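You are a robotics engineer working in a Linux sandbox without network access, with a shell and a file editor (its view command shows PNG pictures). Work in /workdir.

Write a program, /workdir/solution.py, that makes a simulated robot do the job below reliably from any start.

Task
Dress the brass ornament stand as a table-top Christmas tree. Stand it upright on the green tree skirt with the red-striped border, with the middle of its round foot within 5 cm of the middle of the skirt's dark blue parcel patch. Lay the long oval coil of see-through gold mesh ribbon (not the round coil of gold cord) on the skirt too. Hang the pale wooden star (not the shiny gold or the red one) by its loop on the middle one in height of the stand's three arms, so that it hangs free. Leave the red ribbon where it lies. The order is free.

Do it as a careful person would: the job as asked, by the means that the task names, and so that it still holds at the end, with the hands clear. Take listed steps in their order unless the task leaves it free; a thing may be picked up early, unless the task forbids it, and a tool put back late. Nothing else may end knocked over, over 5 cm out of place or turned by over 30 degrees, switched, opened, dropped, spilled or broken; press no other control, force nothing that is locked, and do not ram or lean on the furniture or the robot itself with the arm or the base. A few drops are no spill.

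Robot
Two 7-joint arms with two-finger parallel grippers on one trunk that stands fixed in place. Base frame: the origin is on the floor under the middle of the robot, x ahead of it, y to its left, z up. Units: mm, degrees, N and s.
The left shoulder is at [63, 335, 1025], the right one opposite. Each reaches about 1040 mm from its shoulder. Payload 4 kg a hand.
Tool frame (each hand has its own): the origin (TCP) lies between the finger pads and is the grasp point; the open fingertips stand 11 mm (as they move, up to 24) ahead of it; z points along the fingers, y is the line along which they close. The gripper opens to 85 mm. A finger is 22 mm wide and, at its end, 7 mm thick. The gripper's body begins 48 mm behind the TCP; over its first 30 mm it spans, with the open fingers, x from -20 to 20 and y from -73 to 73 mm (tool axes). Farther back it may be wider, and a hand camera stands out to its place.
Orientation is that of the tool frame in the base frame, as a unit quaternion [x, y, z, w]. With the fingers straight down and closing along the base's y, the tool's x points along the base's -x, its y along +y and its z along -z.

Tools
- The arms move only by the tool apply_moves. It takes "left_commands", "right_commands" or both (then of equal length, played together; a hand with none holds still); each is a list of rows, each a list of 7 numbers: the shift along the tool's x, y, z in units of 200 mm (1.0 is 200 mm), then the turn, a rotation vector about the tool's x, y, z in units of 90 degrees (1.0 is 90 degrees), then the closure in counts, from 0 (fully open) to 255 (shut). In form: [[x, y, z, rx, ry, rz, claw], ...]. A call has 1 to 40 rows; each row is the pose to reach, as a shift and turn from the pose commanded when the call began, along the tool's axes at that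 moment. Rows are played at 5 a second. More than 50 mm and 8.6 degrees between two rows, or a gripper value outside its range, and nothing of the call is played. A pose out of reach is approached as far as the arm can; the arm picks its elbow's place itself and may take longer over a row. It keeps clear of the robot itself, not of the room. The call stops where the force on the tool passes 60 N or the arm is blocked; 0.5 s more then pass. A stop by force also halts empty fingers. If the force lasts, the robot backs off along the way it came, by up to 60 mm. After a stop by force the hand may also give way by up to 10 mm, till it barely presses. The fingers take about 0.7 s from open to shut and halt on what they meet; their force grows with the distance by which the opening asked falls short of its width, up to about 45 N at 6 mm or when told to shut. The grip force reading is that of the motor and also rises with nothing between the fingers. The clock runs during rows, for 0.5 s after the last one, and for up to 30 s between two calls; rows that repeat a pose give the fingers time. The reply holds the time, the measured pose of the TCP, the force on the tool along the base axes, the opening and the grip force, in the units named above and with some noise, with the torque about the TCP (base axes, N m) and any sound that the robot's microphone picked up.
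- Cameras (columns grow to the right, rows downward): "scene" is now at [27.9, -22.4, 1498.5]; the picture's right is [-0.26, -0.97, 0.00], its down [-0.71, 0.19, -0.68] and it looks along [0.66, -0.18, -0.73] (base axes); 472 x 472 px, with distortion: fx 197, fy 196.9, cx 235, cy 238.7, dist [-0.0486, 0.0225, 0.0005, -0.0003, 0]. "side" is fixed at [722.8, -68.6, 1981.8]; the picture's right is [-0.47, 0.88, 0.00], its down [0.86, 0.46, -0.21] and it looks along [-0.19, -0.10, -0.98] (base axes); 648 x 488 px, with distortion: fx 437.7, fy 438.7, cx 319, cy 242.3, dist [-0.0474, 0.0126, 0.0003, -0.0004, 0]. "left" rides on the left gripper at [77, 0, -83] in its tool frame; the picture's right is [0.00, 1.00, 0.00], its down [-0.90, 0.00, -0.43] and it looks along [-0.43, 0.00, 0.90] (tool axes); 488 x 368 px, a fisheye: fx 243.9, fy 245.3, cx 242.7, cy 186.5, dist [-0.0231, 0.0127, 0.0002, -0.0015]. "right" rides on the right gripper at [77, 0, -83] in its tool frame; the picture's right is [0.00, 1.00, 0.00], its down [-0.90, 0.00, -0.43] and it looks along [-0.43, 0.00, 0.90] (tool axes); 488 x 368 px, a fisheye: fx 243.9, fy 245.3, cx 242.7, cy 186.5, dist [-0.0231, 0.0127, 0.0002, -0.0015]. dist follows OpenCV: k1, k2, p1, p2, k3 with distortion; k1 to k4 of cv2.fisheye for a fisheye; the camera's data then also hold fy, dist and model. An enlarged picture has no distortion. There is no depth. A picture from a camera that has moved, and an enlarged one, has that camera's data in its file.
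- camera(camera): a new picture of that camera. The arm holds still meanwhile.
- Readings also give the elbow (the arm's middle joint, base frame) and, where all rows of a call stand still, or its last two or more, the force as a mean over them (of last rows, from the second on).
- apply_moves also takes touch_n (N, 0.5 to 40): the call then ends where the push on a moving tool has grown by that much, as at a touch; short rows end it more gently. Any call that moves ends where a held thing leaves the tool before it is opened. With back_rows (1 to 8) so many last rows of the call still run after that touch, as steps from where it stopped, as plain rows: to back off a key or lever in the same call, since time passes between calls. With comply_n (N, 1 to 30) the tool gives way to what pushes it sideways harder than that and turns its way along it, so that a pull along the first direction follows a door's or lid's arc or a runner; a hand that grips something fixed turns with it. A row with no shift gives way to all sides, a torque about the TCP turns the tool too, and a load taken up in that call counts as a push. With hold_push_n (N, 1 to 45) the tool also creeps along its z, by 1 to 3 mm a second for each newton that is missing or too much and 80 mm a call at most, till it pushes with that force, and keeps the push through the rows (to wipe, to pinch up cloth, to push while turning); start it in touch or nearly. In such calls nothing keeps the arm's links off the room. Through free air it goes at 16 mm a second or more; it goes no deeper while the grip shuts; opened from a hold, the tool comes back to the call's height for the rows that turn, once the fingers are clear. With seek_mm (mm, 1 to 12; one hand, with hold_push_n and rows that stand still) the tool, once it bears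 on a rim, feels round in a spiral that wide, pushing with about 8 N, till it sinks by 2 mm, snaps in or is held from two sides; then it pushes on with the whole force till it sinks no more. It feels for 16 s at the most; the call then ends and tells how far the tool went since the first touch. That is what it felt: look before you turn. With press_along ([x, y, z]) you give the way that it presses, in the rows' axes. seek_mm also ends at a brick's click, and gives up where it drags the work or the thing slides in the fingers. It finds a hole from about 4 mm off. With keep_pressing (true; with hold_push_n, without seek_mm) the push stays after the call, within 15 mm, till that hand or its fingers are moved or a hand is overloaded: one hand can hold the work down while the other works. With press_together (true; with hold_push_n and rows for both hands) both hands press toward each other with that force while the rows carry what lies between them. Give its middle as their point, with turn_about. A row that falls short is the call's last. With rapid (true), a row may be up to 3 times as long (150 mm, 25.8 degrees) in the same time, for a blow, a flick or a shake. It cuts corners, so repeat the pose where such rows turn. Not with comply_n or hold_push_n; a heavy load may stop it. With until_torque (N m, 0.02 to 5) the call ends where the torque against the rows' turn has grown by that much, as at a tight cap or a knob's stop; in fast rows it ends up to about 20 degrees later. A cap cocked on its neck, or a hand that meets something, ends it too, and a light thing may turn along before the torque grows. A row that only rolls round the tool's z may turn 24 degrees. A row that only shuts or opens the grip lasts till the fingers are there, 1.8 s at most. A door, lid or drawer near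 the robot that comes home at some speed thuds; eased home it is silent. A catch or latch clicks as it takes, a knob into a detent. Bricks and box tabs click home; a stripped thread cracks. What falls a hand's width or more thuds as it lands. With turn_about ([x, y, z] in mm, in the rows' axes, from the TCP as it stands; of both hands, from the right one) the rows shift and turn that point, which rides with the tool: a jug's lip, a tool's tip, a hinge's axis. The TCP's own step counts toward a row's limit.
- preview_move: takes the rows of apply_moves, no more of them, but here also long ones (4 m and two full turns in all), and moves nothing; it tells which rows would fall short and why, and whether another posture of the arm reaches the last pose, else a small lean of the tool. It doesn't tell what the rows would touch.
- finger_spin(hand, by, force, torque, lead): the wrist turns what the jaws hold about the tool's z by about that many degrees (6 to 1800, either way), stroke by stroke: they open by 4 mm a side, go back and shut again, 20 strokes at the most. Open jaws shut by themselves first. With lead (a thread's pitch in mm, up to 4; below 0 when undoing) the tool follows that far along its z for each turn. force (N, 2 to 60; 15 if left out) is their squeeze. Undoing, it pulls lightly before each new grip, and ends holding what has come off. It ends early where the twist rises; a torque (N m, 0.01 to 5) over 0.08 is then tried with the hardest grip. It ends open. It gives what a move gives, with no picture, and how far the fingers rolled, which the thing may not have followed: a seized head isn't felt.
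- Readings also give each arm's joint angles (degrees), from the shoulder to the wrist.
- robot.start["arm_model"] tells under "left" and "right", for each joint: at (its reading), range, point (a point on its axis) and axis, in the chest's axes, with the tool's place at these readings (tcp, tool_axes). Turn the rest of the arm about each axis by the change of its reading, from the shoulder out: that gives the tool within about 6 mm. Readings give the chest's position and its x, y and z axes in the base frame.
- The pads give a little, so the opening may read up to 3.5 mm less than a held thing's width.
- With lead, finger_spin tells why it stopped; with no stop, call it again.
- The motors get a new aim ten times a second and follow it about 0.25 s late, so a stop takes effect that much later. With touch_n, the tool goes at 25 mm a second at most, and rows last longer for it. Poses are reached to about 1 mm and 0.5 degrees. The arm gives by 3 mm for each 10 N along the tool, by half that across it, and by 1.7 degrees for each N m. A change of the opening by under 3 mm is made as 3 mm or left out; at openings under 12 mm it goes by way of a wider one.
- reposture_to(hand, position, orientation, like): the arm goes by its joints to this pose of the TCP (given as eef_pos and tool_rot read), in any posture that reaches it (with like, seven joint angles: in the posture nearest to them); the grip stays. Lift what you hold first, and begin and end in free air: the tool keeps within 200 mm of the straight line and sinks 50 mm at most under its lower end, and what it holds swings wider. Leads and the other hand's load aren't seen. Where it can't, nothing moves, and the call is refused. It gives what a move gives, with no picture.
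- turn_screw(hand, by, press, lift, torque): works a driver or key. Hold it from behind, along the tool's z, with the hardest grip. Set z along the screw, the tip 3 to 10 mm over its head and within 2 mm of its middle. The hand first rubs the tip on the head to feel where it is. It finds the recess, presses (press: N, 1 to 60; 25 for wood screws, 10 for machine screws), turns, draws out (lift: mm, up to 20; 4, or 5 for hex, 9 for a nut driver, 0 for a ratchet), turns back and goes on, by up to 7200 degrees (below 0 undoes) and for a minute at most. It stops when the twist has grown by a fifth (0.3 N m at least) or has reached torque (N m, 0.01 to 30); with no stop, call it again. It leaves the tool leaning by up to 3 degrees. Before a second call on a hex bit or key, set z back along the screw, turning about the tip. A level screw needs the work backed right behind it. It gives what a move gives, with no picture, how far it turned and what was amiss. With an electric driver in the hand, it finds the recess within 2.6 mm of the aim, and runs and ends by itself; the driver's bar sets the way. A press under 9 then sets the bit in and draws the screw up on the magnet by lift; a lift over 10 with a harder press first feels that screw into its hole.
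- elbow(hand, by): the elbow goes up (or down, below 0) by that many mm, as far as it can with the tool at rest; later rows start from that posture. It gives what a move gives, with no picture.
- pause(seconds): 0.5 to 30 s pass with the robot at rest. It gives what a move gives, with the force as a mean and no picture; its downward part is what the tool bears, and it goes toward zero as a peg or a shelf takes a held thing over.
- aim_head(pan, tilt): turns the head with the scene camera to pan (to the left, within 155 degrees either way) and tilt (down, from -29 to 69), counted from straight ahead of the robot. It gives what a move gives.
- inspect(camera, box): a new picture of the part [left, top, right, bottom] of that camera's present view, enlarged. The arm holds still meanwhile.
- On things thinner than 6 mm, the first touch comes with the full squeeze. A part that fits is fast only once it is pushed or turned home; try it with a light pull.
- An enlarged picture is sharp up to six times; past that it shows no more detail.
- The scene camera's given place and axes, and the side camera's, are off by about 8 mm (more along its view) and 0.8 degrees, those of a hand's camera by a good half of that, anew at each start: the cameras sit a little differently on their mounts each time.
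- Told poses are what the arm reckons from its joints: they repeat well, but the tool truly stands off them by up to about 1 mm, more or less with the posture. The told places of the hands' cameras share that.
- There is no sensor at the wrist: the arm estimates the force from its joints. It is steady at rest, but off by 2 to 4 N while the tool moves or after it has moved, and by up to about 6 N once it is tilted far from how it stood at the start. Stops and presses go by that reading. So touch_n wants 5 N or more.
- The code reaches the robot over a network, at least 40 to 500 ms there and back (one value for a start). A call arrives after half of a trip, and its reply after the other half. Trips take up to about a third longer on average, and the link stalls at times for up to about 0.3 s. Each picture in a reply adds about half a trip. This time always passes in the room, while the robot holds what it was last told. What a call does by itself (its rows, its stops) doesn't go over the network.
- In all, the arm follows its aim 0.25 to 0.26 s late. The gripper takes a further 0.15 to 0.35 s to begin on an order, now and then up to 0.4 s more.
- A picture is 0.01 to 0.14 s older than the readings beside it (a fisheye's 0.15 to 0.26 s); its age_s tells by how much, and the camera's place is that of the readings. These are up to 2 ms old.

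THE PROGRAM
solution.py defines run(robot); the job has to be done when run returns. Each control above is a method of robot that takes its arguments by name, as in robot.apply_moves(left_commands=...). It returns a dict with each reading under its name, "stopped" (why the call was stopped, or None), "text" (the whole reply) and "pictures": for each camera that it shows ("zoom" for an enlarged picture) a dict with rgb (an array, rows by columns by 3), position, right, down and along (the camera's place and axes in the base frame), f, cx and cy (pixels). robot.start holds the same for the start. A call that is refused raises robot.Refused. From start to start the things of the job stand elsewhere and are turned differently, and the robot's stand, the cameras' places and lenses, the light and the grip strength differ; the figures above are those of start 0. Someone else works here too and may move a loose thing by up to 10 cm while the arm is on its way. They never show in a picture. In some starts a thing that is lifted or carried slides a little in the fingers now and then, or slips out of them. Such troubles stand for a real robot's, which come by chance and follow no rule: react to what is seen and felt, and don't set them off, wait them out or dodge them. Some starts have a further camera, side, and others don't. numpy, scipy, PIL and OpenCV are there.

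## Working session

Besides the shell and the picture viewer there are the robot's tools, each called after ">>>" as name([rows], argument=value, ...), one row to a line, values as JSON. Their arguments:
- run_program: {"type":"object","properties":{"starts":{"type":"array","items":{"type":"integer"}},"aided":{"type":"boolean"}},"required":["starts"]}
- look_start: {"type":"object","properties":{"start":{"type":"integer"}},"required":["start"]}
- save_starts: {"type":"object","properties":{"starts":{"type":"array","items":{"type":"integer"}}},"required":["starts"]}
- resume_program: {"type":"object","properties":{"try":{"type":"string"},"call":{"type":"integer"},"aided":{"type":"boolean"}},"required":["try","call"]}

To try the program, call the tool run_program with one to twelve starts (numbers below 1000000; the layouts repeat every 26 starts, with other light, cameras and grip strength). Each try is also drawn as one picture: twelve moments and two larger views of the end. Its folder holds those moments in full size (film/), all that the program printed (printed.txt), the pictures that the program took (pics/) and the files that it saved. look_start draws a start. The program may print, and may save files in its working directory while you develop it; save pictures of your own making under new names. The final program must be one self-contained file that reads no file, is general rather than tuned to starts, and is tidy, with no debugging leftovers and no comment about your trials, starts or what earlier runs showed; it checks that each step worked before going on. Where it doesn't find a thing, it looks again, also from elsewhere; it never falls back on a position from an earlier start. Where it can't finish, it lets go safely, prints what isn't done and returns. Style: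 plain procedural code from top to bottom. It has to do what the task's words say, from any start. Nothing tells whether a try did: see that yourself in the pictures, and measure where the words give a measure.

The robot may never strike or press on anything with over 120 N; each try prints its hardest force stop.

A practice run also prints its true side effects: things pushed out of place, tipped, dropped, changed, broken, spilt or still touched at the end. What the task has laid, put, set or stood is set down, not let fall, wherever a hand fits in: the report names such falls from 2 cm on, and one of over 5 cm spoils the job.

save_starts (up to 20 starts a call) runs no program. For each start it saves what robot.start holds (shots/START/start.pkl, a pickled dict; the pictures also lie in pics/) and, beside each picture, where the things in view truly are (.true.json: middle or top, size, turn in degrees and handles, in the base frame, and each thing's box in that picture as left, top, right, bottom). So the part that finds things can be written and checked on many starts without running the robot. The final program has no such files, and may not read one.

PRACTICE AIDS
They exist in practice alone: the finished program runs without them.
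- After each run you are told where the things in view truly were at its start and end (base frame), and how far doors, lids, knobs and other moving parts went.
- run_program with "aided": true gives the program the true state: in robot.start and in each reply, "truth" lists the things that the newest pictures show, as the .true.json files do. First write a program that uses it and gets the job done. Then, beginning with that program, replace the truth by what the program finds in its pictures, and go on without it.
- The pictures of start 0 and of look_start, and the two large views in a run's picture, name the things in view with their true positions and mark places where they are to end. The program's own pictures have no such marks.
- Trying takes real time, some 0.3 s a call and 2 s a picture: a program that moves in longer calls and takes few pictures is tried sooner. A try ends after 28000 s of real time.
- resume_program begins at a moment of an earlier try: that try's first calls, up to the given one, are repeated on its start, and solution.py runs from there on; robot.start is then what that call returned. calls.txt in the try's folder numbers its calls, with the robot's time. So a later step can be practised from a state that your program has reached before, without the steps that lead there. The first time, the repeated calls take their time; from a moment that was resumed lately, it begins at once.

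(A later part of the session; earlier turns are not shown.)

>>> run_program(starts=[116,118,123,124,126,128], aided=true)

```text
start 116: the program ran to its end; ended at 450 s after 208 calls; force stops 0; side effects: none; picture: runs/037_start116/film.png
truly, at the start (base frame, mm): brass ornament stand middle [569.0, -385.0, 952.0], turned 129.0 degrees; tree skirt middle [726.0, 65.0, 766.0], its own corners [[579.0, -86.0, 771.0], [580.0, -86.0, 776.0], [579.0, -86.0, 762.0], [579.0, -86.0, 767.0]], 26% lying open; gold wired mesh ribbon middle [708.0, 381.0, 792.0], its own corners [[570.0, 375.0, 760.0], [570.0, 375.0, 823.0], [731.0, 442.0, 823.0], [731.0, 442.0, 760.0]], 14% lying open; wooden star ornament middle [430.0, -103.0, 764.0], turned 180.0 degrees; middle arm of the stand top [527.0, -434.0, 1022.0], turned -26.0 degrees
truly, at the end (base frame, mm): brass ornament stand middle [719.0, 148.0, 962.0], turned 143.0 degrees; tree skirt middle [726.0, 65.0, 766.0], its own corners [[579.0, -86.0, 771.0], [580.0, -86.0, 776.0], [579.0, -86.0, 762.0], [579.0, -86.0, 767.0]], 26% lying open; gold wired mesh ribbon middle [570.0, 92.0, 806.0], its own corners [[642.0, -32.0, 771.0], [642.0, -33.0, 834.0], [489.0, 89.0, 841.0], [491.0, 91.0, 778.0]], 15% lying open; wooden star ornament middle [691.0, 92.0, 978.0], turned -12.0 degrees; middle arm of the stand top [691.0, 90.0, 1032.0], turned -12.0 degrees; gold cord garland middle [514.0, 647.0, 765.0]; red ribbon middle [646.0, 481.0, 762.0], its own corners [[875.0, 512.0, 767.0], [875.0, 449.0, 767.0], [413.0, 449.0, 762.0], [413.0, 512.0, 762.0]], 38% lying open
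truly, parts that move: right back drawer slides from 0 (shut) to 320 (open) mm: 0 at the start, 0 to 0 on the way, 0 at the end; middle back drawer slides from 0 (shut) to 320 (open) mm: 0 at the start, 0 to 0 on the way, 0 at the end
cpu 53 s

start 118: the program ran to its end; ended at 538 s after 281 calls; force stops 0; side effects: none; picture: runs/037_start118/film.png
truly, at the start (base frame, mm): brass ornament stand middle [557.0, -444.0, 952.0], turned 68.0 degrees; tree skirt middle [676.0, 66.0, 766.0], its own corners [[529.0, -86.0, 771.0], [530.0, -85.0, 776.0], [529.0, -86.0, 762.0], [529.0, -86.0, 767.0]], 26% lying open; gold wired mesh ribbon middle [658.0, 382.0, 792.0], its own corners [[519.0, 375.0, 760.0], [519.0, 375.0, 823.0], [681.0, 442.0, 823.0], [681.0, 442.0, 760.0]], 14% lying open; wooden star ornament middle [380.0, -103.0, 764.0], turned -180.0 degrees; middle arm of the stand top [493.0, -432.0, 1022.0], turned -87.0 degrees
truly, at the end (base frame, mm): brass ornament stand middle [667.0, 147.0, 962.0], turned 147.0 degrees; tree skirt middle [675.0, 65.0, 766.0], its own corners [[530.0, -83.0, 771.0], [531.0, -82.0, 776.0], [529.0, -84.0, 762.0], [529.0, -84.0, 767.0]], 26% lying open; gold wired mesh ribbon middle [539.0, 105.0, 806.0], its own corners [[437.0, -32.0, 804.0], [500.0, -42.0, 804.0], [537.0, 325.0, 821.0], [543.0, 311.0, 760.0]], 23% lying open; wooden star ornament middle [643.0, 90.0, 978.0], turned -9.0 degrees; middle arm of the stand top [643.0, 87.0, 1032.0], turned -8.0 degrees; gold cord garland middle [464.0, 648.0, 765.0]; red ribbon middle [596.0, 481.0, 762.0], its own corners [[825.0, 512.0, 767.0], [825.0, 449.0, 767.0], [363.0, 450.0, 762.0], [363.0, 512.0, 762.0]], 38% lying open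; pine cone ornament middle [375.0, 830.0, 810.0], turned -90.0 degrees; pine cone ornament middle [450.0, 830.0, 810.0], turned -90.0 degrees; banded green bauble middle [668.0, 575.0, 798.0], turned -135.0 degrees; silver bell ornament middle [525.0, 830.0, 806.0], turned -90.0 degrees; matte green bauble middle [668.0, 646.0, 798.0], turned -135.0 degrees
truly, parts that move: right back drawer slides from 0 (shut) to 320 (open) mm: 0 at the start, 0 to 0 on the way, 0 at the end; middle back drawer slides from 0 (shut) to 320 (open) mm: 0 at the start, 0 to 0 on the way, 0 at the end
cpu 82 s

start 123: the program ran to its end; ended at 572 s after 277 calls; force stops 0; side effects: star was dropped, not set down; picture: runs/037_start123/film.png
truly, at the start (base frame, mm): brass ornament stand middle [559.0, -397.0, 952.0], turned 34.0 degrees; tree skirt middle [776.0, 65.0, 766.0], its own corners [[629.0, -86.0, 771.0], [630.0, -86.0, 776.0], [629.0, -86.0, 762.0], [629.0, -86.0, 767.0]], 26% lying open; gold wired mesh ribbon middle [758.0, 381.0, 792.0], its own corners [[620.0, 375.0, 760.0], [620.0, 375.0, 823.0], [781.0, 442.0, 823.0], [781.0, 442.0, 760.0]], 14% lying open; wooden star ornament middle [480.0, -103.0, 764.0], turned 180.0 degrees; middle arm of the stand top [514.0, -351.0, 1022.0], turned -121.0 degrees
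truly, at the end (base frame, mm): brass ornament stand middle [771.0, 147.0, 962.0], turned 141.0 degrees; tree skirt middle [776.0, 65.0, 766.0], its own corners [[629.0, -86.0, 771.0], [630.0, -86.0, 776.0], [629.0, -86.0, 762.0], [629.0, -86.0, 767.0]], 26% lying open; gold wired mesh ribbon middle [608.0, 111.0, 806.0], its own corners [[662.0, -9.0, 771.0], [664.0, -9.0, 834.0], [531.0, 104.0, 841.0], [532.0, 105.0, 778.0]], 16% lying open; wooden star ornament middle [219.0, 9.0, 50.0], turned -95.0 degrees; middle arm of the stand top [740.0, 90.0, 1032.0], turned -14.0 degrees; gold cord garland middle [564.0, 647.0, 765.0]; red ribbon middle [696.0, 481.0, 762.0], its own corners [[925.0, 512.0, 767.0], [925.0, 449.0, 767.0], [463.0, 449.0, 762.0], [463.0, 512.0, 762.0]], 38% lying open
truly, parts that move: right back drawer slides from 0 (shut) to 320 (open) mm: 0 at the start, 0 to 0 on the way, 0 at the end; middle back drawer slides from 0 (shut) to 320 (open) mm: 0 at the start, 0 to 0 on the way, 0 at the end
Not done: the wooden star does not hang on the middle arm
cpu 138 s

start 124: the program ran to its end; ended at 899 s after 395 calls; force stops 0; side effects: none; picture: runs/037_start124/film.png
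truly, at the start (base frame, mm): brass ornament stand middle [798.0, -410.0, 952.0], turned 59.0 degrees; tree skirt middle [776.0, 65.0, 766.0], its own corners [[629.0, -86.0, 771.0], [630.0, -86.0, 776.0], [629.0, -86.0, 762.0], [629.0, -86.0, 767.0]], 26% lying open; gold wired mesh ribbon middle [758.0, 381.0, 792.0], its own corners [[620.0, 375.0, 760.0], [620.0, 375.0, 823.0], [781.0, 442.0, 823.0], [781.0, 442.0, 760.0]], 14% lying open; wooden star ornament middle [480.0, -103.0, 764.0], turned 180.0 degrees; middle arm of the stand top [737.0, -388.0, 1022.0], turned -96.0 degrees
truly, at the end (base frame, mm): brass ornament stand middle [772.0, 147.0, 962.0], turned 140.0 degrees; tree skirt middle [776.0, 65.0, 766.0], its own corners [[629.0, -86.0, 771.0], [630.0, -86.0, 776.0], [629.0, -86.0, 762.0], [629.0, -86.0, 767.0]], 26% lying open; gold wired mesh ribbon middle [615.0, 111.0, 806.0], its own corners [[662.0, -14.0, 772.0], [665.0, -13.0, 835.0], [532.0, 113.0, 841.0], [533.0, 114.0, 778.0]], 16% lying open; wooden star ornament middle [741.0, 94.0, 978.0], turned -18.0 degrees; middle arm of the stand top [740.0, 91.0, 1032.0], turned -15.0 degrees; gold cord garland middle [564.0, 647.0, 765.0]; red ribbon middle [696.0, 481.0, 762.0], its own corners [[925.0, 512.0, 767.0], [925.0, 449.0, 767.0], [463.0, 449.0, 762.0], [463.0, 512.0, 762.0]], 38% lying open
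truly, parts that move: right back drawer slides from 0 (shut) to 320 (open) mm: 0 at the start, 0 to 0 on the way, 0 at the end; middle back drawer slides from 0 (shut) to 320 (open) mm: 0 at the start, 0 to 0 on the way, 0 at the end
cpu 256 s

start 126: the program ran to its end; ended at 416 s after 215 calls; force stops 0; side effects: none; picture: runs/037_start126/film.png
truly, at the start (base frame, mm): brass ornament stand middle [472.0, -336.0, 952.0], turned 3.0 degrees; tree skirt middle [726.0, 16.0, 766.0], its own corners [[579.0, -136.0, 771.0], [580.0, -135.0, 776.0], [579.0, -136.0, 762.0], [579.0, -136.0, 767.0]], 26% lying open; gold wired mesh ribbon middle [708.0, 332.0, 792.0], its own corners [[569.0, 325.0, 760.0], [569.0, 325.0, 823.0], [731.0, 392.0, 823.0], [731.0, 392.0, 760.0]], 14% lying open; wooden star ornament middle [430.0, -153.0, 764.0], turned -180.0 degrees; middle arm of the stand top [456.0, -273.0, 1022.0], turned -152.0 degrees
truly, at the end (base frame, mm): brass ornament stand middle [719.0, 99.0, 962.0], turned 143.0 degrees; tree skirt middle [726.0, 16.0, 766.0], its own corners [[579.0, -136.0, 771.0], [580.0, -135.0, 776.0], [579.0, -136.0, 762.0], [579.0, -136.0, 767.0]], 26% lying open; gold wired mesh ribbon middle [572.0, 46.0, 806.0], its own corners [[644.0, -74.0, 771.0], [644.0, -74.0, 834.0], [493.0, 39.0, 841.0], [495.0, 41.0, 778.0]], 16% lying open; wooden star ornament middle [692.0, 44.0, 978.0], turned 166.0 degrees; middle arm of the stand top [691.0, 41.0, 1032.0], turned -12.0 degrees; gold cord garland middle [514.0, 598.0, 765.0]; red ribbon middle [646.0, 431.0, 762.0], its own corners [[875.0, 462.0, 767.0], [875.0, 399.0, 767.0], [413.0, 400.0, 762.0], [413.0, 462.0, 762.0]], 38% lying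 open
truly, parts that move: right back drawer slides from 0 (shut) to 320 (open) mm: 0 at the start, 0 to 0 on the way, 0 at the end; middle back drawer slides from 0 (shut) to 320 (open) mm: 0 at the start, 0 to 0 on the way, 0 at the end
cpu 53 s

start 128: the program ran to its end; ended at 516 s after 266 calls; force stops 0; side effects: none; picture: runs/037_start128/film.png
truly, at the start (base frame, mm): brass ornament stand middle [733.0, -443.0, 952.0], turned 159.0 degrees; tree skirt middle [726.0, 15.0, 766.0], its own corners [[579.0, -136.0, 771.0], [580.0, -136.0, 776.0], [579.0, -136.0, 762.0], [579.0, -136.0, 767.0]], 26% lying open; gold wired mesh ribbon middle [708.0, 331.0, 792.0], its own corners [[570.0, 325.0, 760.0], [570.0, 325.0, 823.0], [731.0, 392.0, 823.0], [731.0, 392.0, 760.0]], 14% lying open; wooden star ornament middle [430.0, -153.0, 764.0], turned 180.0 degrees; middle arm of the stand top [721.0, -506.0, 1022.0], turned 4.0 degrees
truly, at the end (base frame, mm): brass ornament stand middle [714.0, 101.0, 962.0], turned 146.0 degrees; tree skirt middle [726.0, 15.0, 766.0], its own corners [[579.0, -136.0, 771.0], [580.0, -136.0, 776.0], [579.0, -136.0, 762.0], [579.0, -136.0, 767.0]], 26% lying open; gold wired mesh ribbon middle [562.0, 45.0, 806.0], its own corners [[609.0, -90.0, 776.0], [617.0, -87.0, 838.0], [485.0, 38.0, 841.0], [483.0, 38.0, 778.0]], 16% lying open; wooden star ornament middle [690.0, 52.0, 978.0], turned -9.0 degrees; middle arm of the stand top [688.0, 42.0, 1032.0], turned -9.0 degrees; gold cord garland middle [514.0, 597.0, 765.0]; red ribbon middle [646.0, 431.0, 762.0], its own corners [[875.0, 462.0, 767.0], [875.0, 399.0, 767.0], [413.0, 399.0, 762.0], [413.0, 462.0, 762.0]], 38%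 lying open
truly, parts that move: right back drawer slides from 0 (shut) to 320 (open) mm: 0 at the start, 0 to 0 on the way, 0 at the end; middle back drawer slides from 0 (shut) to 320 (open) mm: 0 at the start, 0 to 0 on the way, 0 at the end
cpu 91 s
```

```bash
cd /workdir && ls && cat dev/build.sh && wc -l sol/*.py && ls runs | tail -5
```

```text
__pycache__
dev
pics
runs
shots
sol
sol_v15
sol_v16
solution.py
start0
view
cd /workdir
if [ "$1" = final ]; then cat sol/p1_move.py sol/p2_see.py sol/p3_job.py > solution.py; else cat sol/p1_move.py sol/p2_see.py sol/p3_job.py dev/hooks.py dev/hooks2.py > solution.py; fi
python3 -m py_compile solution.py && wc -l solution.py
  360 sol/p1_move.py
  388 sol/p2_see.py
  517 sol/p3_job.py
 1265 total
037_start118
037_start123
037_start124
037_start126
037_start128
```

```bash
cd /workdir && cat sol/p1_move.py
```

```text
"""Dress the brass ornament stand as a table-top Christmas tree.

The right hand carries the stand onto the parcel patch, turning its middle arm to the right, while
the left hand's camera watches that it does not slide. The right hand then threads the wooden
star's loop over this arm. Last, the left hand swings the mesh ribbon round the stand and lays it
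on the skirt's near side. Things are found by fitting their outlines to the hands' pictures.
Units are mm and degrees, in the robot's base frame unless a comment says otherwise.
"""
import cv2
import numpy as np
from scipy.spatial.transform import Rotation, Slerp

UP = np.array([0.0, 0.0, 1.0])
OPEN, SHUT = 0, 255
TRIES = 5

# The stand, from the middle of its foot's underside.
FOOT_RADIUS, FOOT_RIM, POLE_RADIUS, STAND_HEIGHT, MIDDLE_ARM = 75.2, 6.2, 5.8, 385.0, 258.3
STAND_MASS = 1.07
STAND_ARMS = ((130.0, 199.0), (0.0, MIDDLE_ARM), (65.0, 329.0))   # bearing from the middle arm, height
ARM_RADIUS, ARM_LENGTH, ARM_TIP = 2.5, 100.0, (107.2, 7.2)   # the upturned tip: reach, rise
# The star, from its middle, with x toward the loop.
STAR_POINT, STAR_NOTCH, STAR_THICK, LOOP_AT, LOOP_RADIUS, LOOP_WIRE = 41.7, 18.6, 8.0, 60.5, 19.0, 0.8
LOOP_ROOM = LOOP_RADIUS - LOOP_WIRE - ARM_RADIUS   # how far an arm inside the loop can be from its middle
# The ribbon's coil: half the length of its straight part, the radii of its ends, its height.
COIL_STRAIGHT, COIL_OUTER, COIL_INNER, COIL_HEIGHT = 150.0, 59.0, 30.0, 63.0
# The skirt's thickness, and half the sides of its parcel patch.
SKIRT_THICK, PATCH_HALVES = 10.0, np.array([46.0, 51.0, 0.0])

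# A hand, in its tool frame: the camera's place, the open fingertips' lead, and balls that cover it.
CAMERA_AT, FINGERTIP = np.array([77.0, 0.0, -83.0]), 10.5
HAND_BALLS = np.array([[0, 0, -250, 52], [0, 0, -200, 48], [0, 0, -150, 46], [0, 0, -110, 44], [50, 28, -165, 30],
                       [50, -28, -165, 30], [80, 0, -97, 27], [0, 48, -62, 28], [0, -48, -62, 28],
                       [0, 48, -25, 20], [0, -48, -25, 20], [0, 46, 3, 12], [0, -46, 3, 12]], float)
GRIPPER_BALLS = 9   # so many of them, the last ones, make up the gripper and its camera
# An arm's mass (kg), lumped at its elbow, wrist and tool, and the most torque (N m) under which its shoulder still lifts.
ARM_MASSES, SHOULDER_TORQUE = np.array([7.9, 6.0, 1.15]), 86.0
# To be hung, the star is held between one point and the opposite side: the hand's turn, and the loop in the tool frame.
HELD_TURN, HELD_LOOP = 18.0, np.array([57.5, 14.7, 8.0])

now = {}     # the latest readings, each hand's grip order and the arms' geometry
world = {}   # what has been seen: the table's height and the places of the things


# ---------------------------------------------------------------- geometry and kinematics

def heading(bearing):
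    a = np.radians(bearing)
    return np.stack([np.cos(a), np.sin(a), np.zeros_like(a)], -1)


def bearing_of(v):
    return np.degrees(np.arctan2(v[..., 1], v[..., 0]))


def wrap(angle):
    return (angle + 180.0) % 360.0 - 180.0


def turned(v, angle):
    return v[0] * heading(angle) + v[1] * heading(angle + 90) + v[2] * UP


def unit(v):
    return v / (np.linalg.norm(v, axis=-1, keepdims=True) + 1e-12)


def aim(bearing, dip, roll=0.0):
    """Tool axes with the fingers along a bearing, dipped below level, and the camera on top but for a roll."""
    ahead, dip = heading(bearing), np.radians(dip)[..., None]
    z = ahead * np.cos(dip) - UP * np.sin(dip)
    x = ahead * np.sin(dip) + UP * np.cos(dip)
    return np.stack([x, np.cross(z, x), z], -1) @ Rotation.from_euler("z", roll, degrees=True).as_matrix()


def axes_of(poses):
    """The axes of a thing at poses: x, y, z, bearing and, for a thing that may lean, a level rotation vector (x, y)."""
    rot = Rotation.from_rotvec(poses[..., 3:4] * UP, degrees=True)
    if poses.shape[-1] > 4:
        rot = Rotation.from_rotvec(poses[..., 4:] @ np.eye(2, 3), degrees=True) * rot
    return rot.as_matrix()


def placed(points, poses):
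    """A thing's own points, for rows of its poses."""
    return (points.reshape(-1, 3) @ axes_of(poses).transpose(0, 2, 1) + poses[:, None, :3]).reshape(len(poses), *points.shape)


def segment_distance(points, a, b):
    t = np.clip(((points - a) * (b - a)).sum(-1) / (((b - a) ** 2).sum(-1) + 1e-9), 0, 1)
    return np.linalg.norm(points - a - t[..., None] * (b - a), axis=-1)


def learn_arms(start):
    axes, origin = np.array(start["chest axes"], float).T, np.array(start["chest position"], float)
    for hand, m in start["arm_model"].items():
        u, _, vt = np.linalg.svd(axes @ np.array(m["tool_axes"]).T)
        now[hand + " arm"] = dict(at=np.array(m["at"]), range=np.array(m["range"]), rot=u @ vt,
                                  axis=unit(np.array(m["axis"]) @ axes.T), tcp=axes @ m["tcp"] + origin,
                                  point=np.array(m["point"]) @ axes.T + origin)


def shoulder(hand):
    return now[hand + " arm"]["point"][1]


def forward(hand, q):
    """Tool places, tool axes, joint places and joint axes for rows of joint angles."""
    arm, q = now[hand + " arm"], np.atleast_2d(q)
    rot, shift, points, axes = np.tile(np.eye(3), (len(q), 1, 1)), np.zeros((len(q), 3)), [], []
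    for i in range(7):
        points.append(rot @ arm["point"][i] + shift)
        axes.append(rot @ arm["axis"][i])
        k, a = np.cross(np.eye(3), arm["axis"][i]), np.radians(q[:, i] - arm["at"][i])[:, None, None]
        rot = rot @ (np.eye(3) + np.sin(a) * k + (1 - np.cos(a)) * (k @ k))
        shift = points[-1] - rot @ arm["point"][i]
    return rot @ arm["tcp"] + shift, rot @ arm["rot"], np.stack(points, 1), np.stack(axes, 1)


def inverse(hand, q, place, rot, steps):
    """Least joint motion from q toward tool poses, as the arm itself moves; tells which got there."""
    q = np.array(np.atleast_2d(q), float)
    for step in range(steps + 1):
        tcp, tool, points, axes = forward(hand, q)
        turn = Rotation.from_matrix(rot @ tool.transpose(0, 2, 1)).as_rotvec()
        error = np.concatenate([(place - tcp) / 1000, turn], 1)
        if step == steps:
            return q, np.linalg.norm(error, axis=1) < 3e-3
        jac = np.concatenate([np.cross(axes, tcp[:, None] - points) / 1000, axes], 2)
        dq = np.degrees(jac @ np.linalg.solve(jac.transpose(0, 2, 1) @ jac + 1e-5 * np.eye(6), error[..., None]))[..., 0]
        q += dq * np.minimum(1, 20 / (np.abs(dq).max(1, keepdims=True) + 1e-9))


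def slack(hand, q):
    """Degrees left to the nearest joint limit, to a stretched elbow or to a straight wrist."""
    low, high = now[hand + " arm"]["range"].T
    room = np.minimum(q - low, high - q).min(-1)
    return np.minimum(np.minimum(room, q[..., 3] - 15), np.abs(q[..., 5]))


def strain(hand, q, load):
    """The torque (N m) that the arm's weight and a load (kg) put on the shoulder's lifting joint."""
    tcp, _, points, axes = forward(hand, q)
    levers = np.stack([points[:, 3], points[:, 5], tcp], -1) - points[:, 1, :, None]
    return 9.81e-3 * np.abs((np.cross(levers @ (ARM_MASSES + [0, 0, load]), UP) * axes[:, 1]).sum(-1))


def arm_balls(hand, q):
    tcp, tool, points, _ = forward(hand, q)
    links = [points[:, a] + t * (points[:, b] - points[:, a]) for a, b in ((1, 3), (3, 5)) for t in (0.25, 0.5, 0.75, 1)]
    hand_balls = tcp[:, None] + HAND_BALLS[:, :3] @ tool.transpose(0, 2, 1)
    return np.concatenate([np.stack(links, 1), hand_balls], 1), np.r_[[62.0] * len(links), HAND_BALLS[:, 3]]


def clearance(hand, q, near_stand=False, near_ground=False):
    """Least gap between an arm and the table top, the coil, the robot and the stand, but for what the hand works at."""
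    centres, radii = arm_balls(hand, q)
    gap = np.maximum(centres[..., 2] - world["table"] - SKIRT_THICK, shoulder(hand)[0] + 150 - centres[..., 0])
    if world.get("coil") is not None:
        above = centres[..., 2] - world["coil"][2] - COIL_HEIGHT
        gap = np.minimum(gap, np.maximum(coil_distance(world["coil"], centres), above))
    if near_ground:
        gap[:, -GRIPPER_BALLS:] = np.inf
    gap = np.minimum(gap, np.hypot(centres[..., 0], centres[..., 1]) - 110)
    plate = np.abs(centres - (shoulder("left") + shoulder("right")) / 2 + [60, 0, 160]) - [130, 440, 30]
    gap = np.minimum(gap, np.linalg.norm(np.maximum(plate, 0), axis=-1))
    other = "left" if hand == "right" else "right"
    others, other_radii = arm_balls(other, joints(other))
    gap = np.minimum(gap, (np.linalg.norm(centres[:, :, None] - others[0], axis=-1) - other_radii).min(-1) - 20)
    if world.get("stand") is not None and not near_stand:
        gap = np.minimum(gap, stand_distance(centres))
    return (gap - radii).min(-1)


def depth_in(name, places):
    """How far places lie inside the outline of the table's top or of the skirt."""
    corners = world[name]
    inward = unit(np.roll(corners, -1, axis=0) - corners) @ [[0, 1], [-1, 0]]
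    return (places[..., :2] @ inward.T - (corners * inward).sum(1)).min(-1)


def coil_axis(coil):
    half = COIL_STRAIGHT * heading(coil[3])
    return coil[:3] - half, coil[:3] + half


def coil_distance(coil, places):
    """How far places lie outside a coil (x, y, z, bearing), seen from above."""
    return segment_distance(places[..., :2], *(end[:2] for end in coil_axis(coil))) - COIL_OUTER


def stand_rods(poses):
    """The pole, the arms and their tips as (end, end, radius), for rows of the stand's poses."""
    rods = [(40 * UP, (STAND_HEIGHT - 10) * UP, POLE_RADIUS)]
    for bearing, height in STAND_ARMS:
        root, bend, tip = (turned([out, 0, height + up], bearing) for out, up in ((POLE_RADIUS, 0), (ARM_LENGTH, 0), ARM_TIP))
        rods += [(root, bend, ARM_RADIUS), (bend, tip, ARM_RADIUS)]
    ends = placed(np.array([rod[:2] for rod in rods]), poses)
    return [(ends[:, k, 0], ends[:, k, 1], rod[2]) for k, rod in enumerate(rods)]


def stand_distance(places):
    return np.min([segment_distance(places, a[0], b[0]) - radius for a, b, radius in stand_rods(world["stand"][None])], axis=0)


def postures(hand, places, rots, each=24):
    """Elbow-up postures that reach tool poses, with the number of the pose that each one reaches."""
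    places, rots = np.reshape(places, (-1, 3)), np.reshape(rots, (-1, 3, 3))
    index = np.repeat(np.arange(len(places)), each)
    wrist = places - 310 * rots[:, :, 2] - shoulder(hand)
    q = np.random.default_rng(0).uniform(-1, 1, (len(index), 7)) * [30, 20, 50, 20, 140, 90, 120] + [0, 45, 0, 90, 0, 0, 0]
    q[:, 0] += (bearing_of(wrist) * np.sign(now[hand + " arm"]["axis"][0, 2]))[index] + 0.6 * q[:, 2]
    q, reached = inverse(hand, q, places[index], rots[index], 25)
    q = wrap(q)
    good = reached & (slack(hand, q) > 4) & (np.abs(q[:, 2]) < 85) & (q[:, 1] > -35) & (np.abs(q[:, 0]) < 140)
    return q[good], index[good]


def rehearse(hand, q, route, dip, roll=0.0, load=0.0, near_stand=True):
    """Follow straight tool paths (place, bearing; one or a row each) from postures q; gives the ease of each.

    The ease is the least of the joints' slack, the arm's clearance and the shoulder's spare strength on the way.
    """
    ease, ones = slack(hand, q), np.ones(len(q))
    for (p0, b0), (p1, b1) in zip(route, route[1:]) if len(q) else ():
        count = int(max(1, np.max(np.linalg.norm(p1 - p0, axis=-1)) / 45, np.max(np.abs(b1 - b0)) / 9))
        for t in np.arange(1, count + 1) / count:
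            before, (q, reached) = q, inverse(hand, q, p0 + t * (p1 - p0), aim((b0 + t * (b1 - b0)) * ones, dip, roll), 3)
            reached &= (q[:, 5] * before[:, 5] > 0) & (np.abs(q - before).max(1) < 30)
            gap = clearance(hand, q, near_stand, near_ground=True) + (15 if near_stand else -10)
            spare = 4 * (SHOULDER_TORQUE - strain(hand, q, load))
            ease = np.where(reached, np.min([ease, slack(hand, q), gap, spare], axis=0), -90)
    return ease


# ---------------------------------------------------------------- moving

def keep(reply):
    now.update(reply)
    return reply


def joints(hand):
    return np.array(now[hand + "_joint angles"], float)


def tool_pose(hand):
    return np.array(now[hand + "_eef_pos"], float), Rotation.from_quat(now[hand + "_tool_rot"]).as_matrix()


def glide(robot, hand, poses, speed=150.0, touch=None):
    """Take the tool along straight lines through poses, easing in and out; tells whether it got through."""
    places, rots = (np.array(part) for part in zip(tool_pose(hand), *poses))
    rots = Rotation.from_matrix(rots)
    lengths, turns = np.linalg.norm(np.diff(places, axis=0), axis=1), (rots[:-1].inv() * rots[1:]).magnitude()
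    marks = np.cumsum(np.r_[0, np.maximum(7.5 * lengths / speed, np.degrees(turns) / 4.5) + 1e-3])
    t = np.linspace(0, 1, int(max(np.ceil(marks[-1]), 2)) + 1)[1:]
    t = np.minimum(t * t * (3 - 2 * t), 1) * marks[-1]
    path, attitudes = np.stack([np.interp(t, marks, c) for c in places.T], 1), Slerp(marks, rots)(t)
    for first in range(0, len(t), 40):
        here, axes = tool_pose(hand)
        shifts = (path[first:first + 40] - here) @ axes / 200
        spins = (Rotation.from_matrix(axes.T) * attitudes[first:first + 40]).as_rotvec(degrees=True) / 90
        rows = [[*shift, *spin, now[hand + " grip"]] for shift, spin in zip(shifts.tolist(), spins.tolist())]
        if keep(robot.apply_moves(**{hand + "_commands": rows}, **({"touch_n": touch} if touch else {})))["stopped"]:
            return False
        if np.linalg.norm(tool_pose(hand)[0] - path[:first + 40][-1]) > 6:
            return False
    return True


def move(robot, hand, place, rot=None, speed=150.0, touch=None):
    return glide(robot, hand, [(place, tool_pose(hand)[1] if rot is None else rot)], speed, touch)


def shift_by(robot, hand, shift, speed=150.0, touch=None):
    return move(robot, hand, tool_pose(hand)[0] + shift, speed=speed, touch=touch)


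def set_grip(robot, hand, closure):
    """Open or shut the fingers; gives the opening that they come to."""
    now[hand + " grip"] = closure
    keep(robot.apply_moves(**{hand + "_commands": [[0, 0, 0, 0, 0, 0, closure]] * 3}))
    return now[hand + "_opening"]


def holds_star():
    return 55 < now["right_opening"] < 82


def route_gaps(hand, starts, ends, carrying, farthest):
    """The clearances along joint-space lines. Beyond the farthest x, things of no concern may stand."""
    t = np.linspace(0, 1, 17)[1:, None, None]
    q = (starts + t * (ends - starts)).reshape(-1, 7)
    tcp, tool, _, _ = forward(hand, q)
    gap = np.minimum(clearance(hand, q), np.maximum(farthest - tcp[:, 0], tcp[:, 2] - world["table"] - 280))
    if carrying:   # the star is to stay low, over the table and clear of the stand
        loop = tcp + tool @ HELD_LOOP
        gap = np.minimum(gap, np.minimum(depth_in("top", tcp), world["table"] + 380 - tcp[:, 2]))
        gap = np.minimum(gap, np.minimum(loop[:, 2] - world["table"] - COIL_HEIGHT, stand_distance(loop) - 20))
    return gap.reshape(16, -1)


def plan_route(hand, goal, carrying):
    """The cost of a way to a posture through free air, and its postures, last first."""
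    start, rng = joints(hand), np.random.default_rng(1)
    low, high = now[hand + " arm"]["range"].T
    blend = start + rng.uniform(0, 1, (300, 1)) * (goal - start)
    spread = rng.uniform(0.1, 1, (300, 1)) * rng.normal(size=(300, 7)) * [30, 25, 30, 25, 40, 40, 30]
    vias = np.vstack([(start + goal) / 2, np.clip(blend + spread - [0, 8, 0, 0, 0, 0, 0], low + 10, high - 10)])
    ends = np.array([start, goal])
    farthest, cost, least = forward(hand, ends)[0][:, 0].max() + 90, 0, np.inf
    for leg in ((start, vias), (vias, goal)):
        gaps = route_gaps(hand, *leg, carrying, farthest)
        cost += np.linalg.norm(leg[1] - leg[0], axis=1) * (1 + np.mean((np.maximum(120 - gaps, 0) / 50) ** 2, axis=0))
        least = np.minimum(least, gaps.min(0))
    needed = min(25, route_gaps(hand, ends, ends, carrying, farthest).min() - 4)
    cost[0] *= 0.85
    cost = np.where(least < min(needed, 5), np.inf, cost + 30 * np.maximum(needed - least, 0))
    best = np.argmin(cost)
    return cost[best], [goal] if best == 0 else [goal, vias[best]]


def travel(robot, hand, goals, merits=(0.0,), carrying=False):
    """Take the arm by its joints to one of some postures, weighing their merits against the ways there."""
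    goals, merits, routes = np.reshape(goals, (-1, 7)), np.array(merits, float), []
    while len(routes) < 3 and merits.max(initial=-np.inf) > -np.inf:
        best = np.argmax(merits)
        cost, way = plan_route(hand, goals[best], carrying)
        routes.append((0.04 * cost - merits[best], way))
        merits[np.abs(goals - goals[best]).max(1) < 60] = -np.inf
    cost, pending = min(routes, key=lambda route: route[0], default=(np.inf, []))
    while pending and cost < np.inf:
        start, q = joints(hand), pending[-1]
        reach = np.abs(q - start).max()
        if reach < 60:
            tcp, tool, _, _ = forward(hand, q)
            try:
                reply = robot.reposture_to(hand=hand, position=tcp[0].tolist(), like=q.tolist(),
                                           orientation=Rotation.from_matrix(tool[0]).as_quat().tolist())
                if keep(reply)["stopped"] or carrying and not holds_star():
                    return False
                pending.pop()
                continue
            except robot.Refused:
                if reach < 12:
                    return False
        pending.append((start + q) / 2)
    return cost < np.inf


def comfort(hand, q):
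    return np.minimum(slack(hand, q), 30) - 0.2 * np.abs(q[:, 2]) - 0.04 * np.abs(q - joints(hand)).sum(1)


def go_to(robot, hand, places, rots, carrying=False):
    """Take the hand to whichever of some poses it reaches in a near and comfortable posture."""
    q, _ = postures(hand, places, rots, each=80 if np.ndim(places) == 1 else 14)
    gaps = clearance(hand, q) if len(q) else np.zeros(0)
    return travel(robot, hand, q, np.where(gaps > 10, comfort(hand, q) + 0.6 * np.minimum(gaps, 100), -np.inf), carrying)
```

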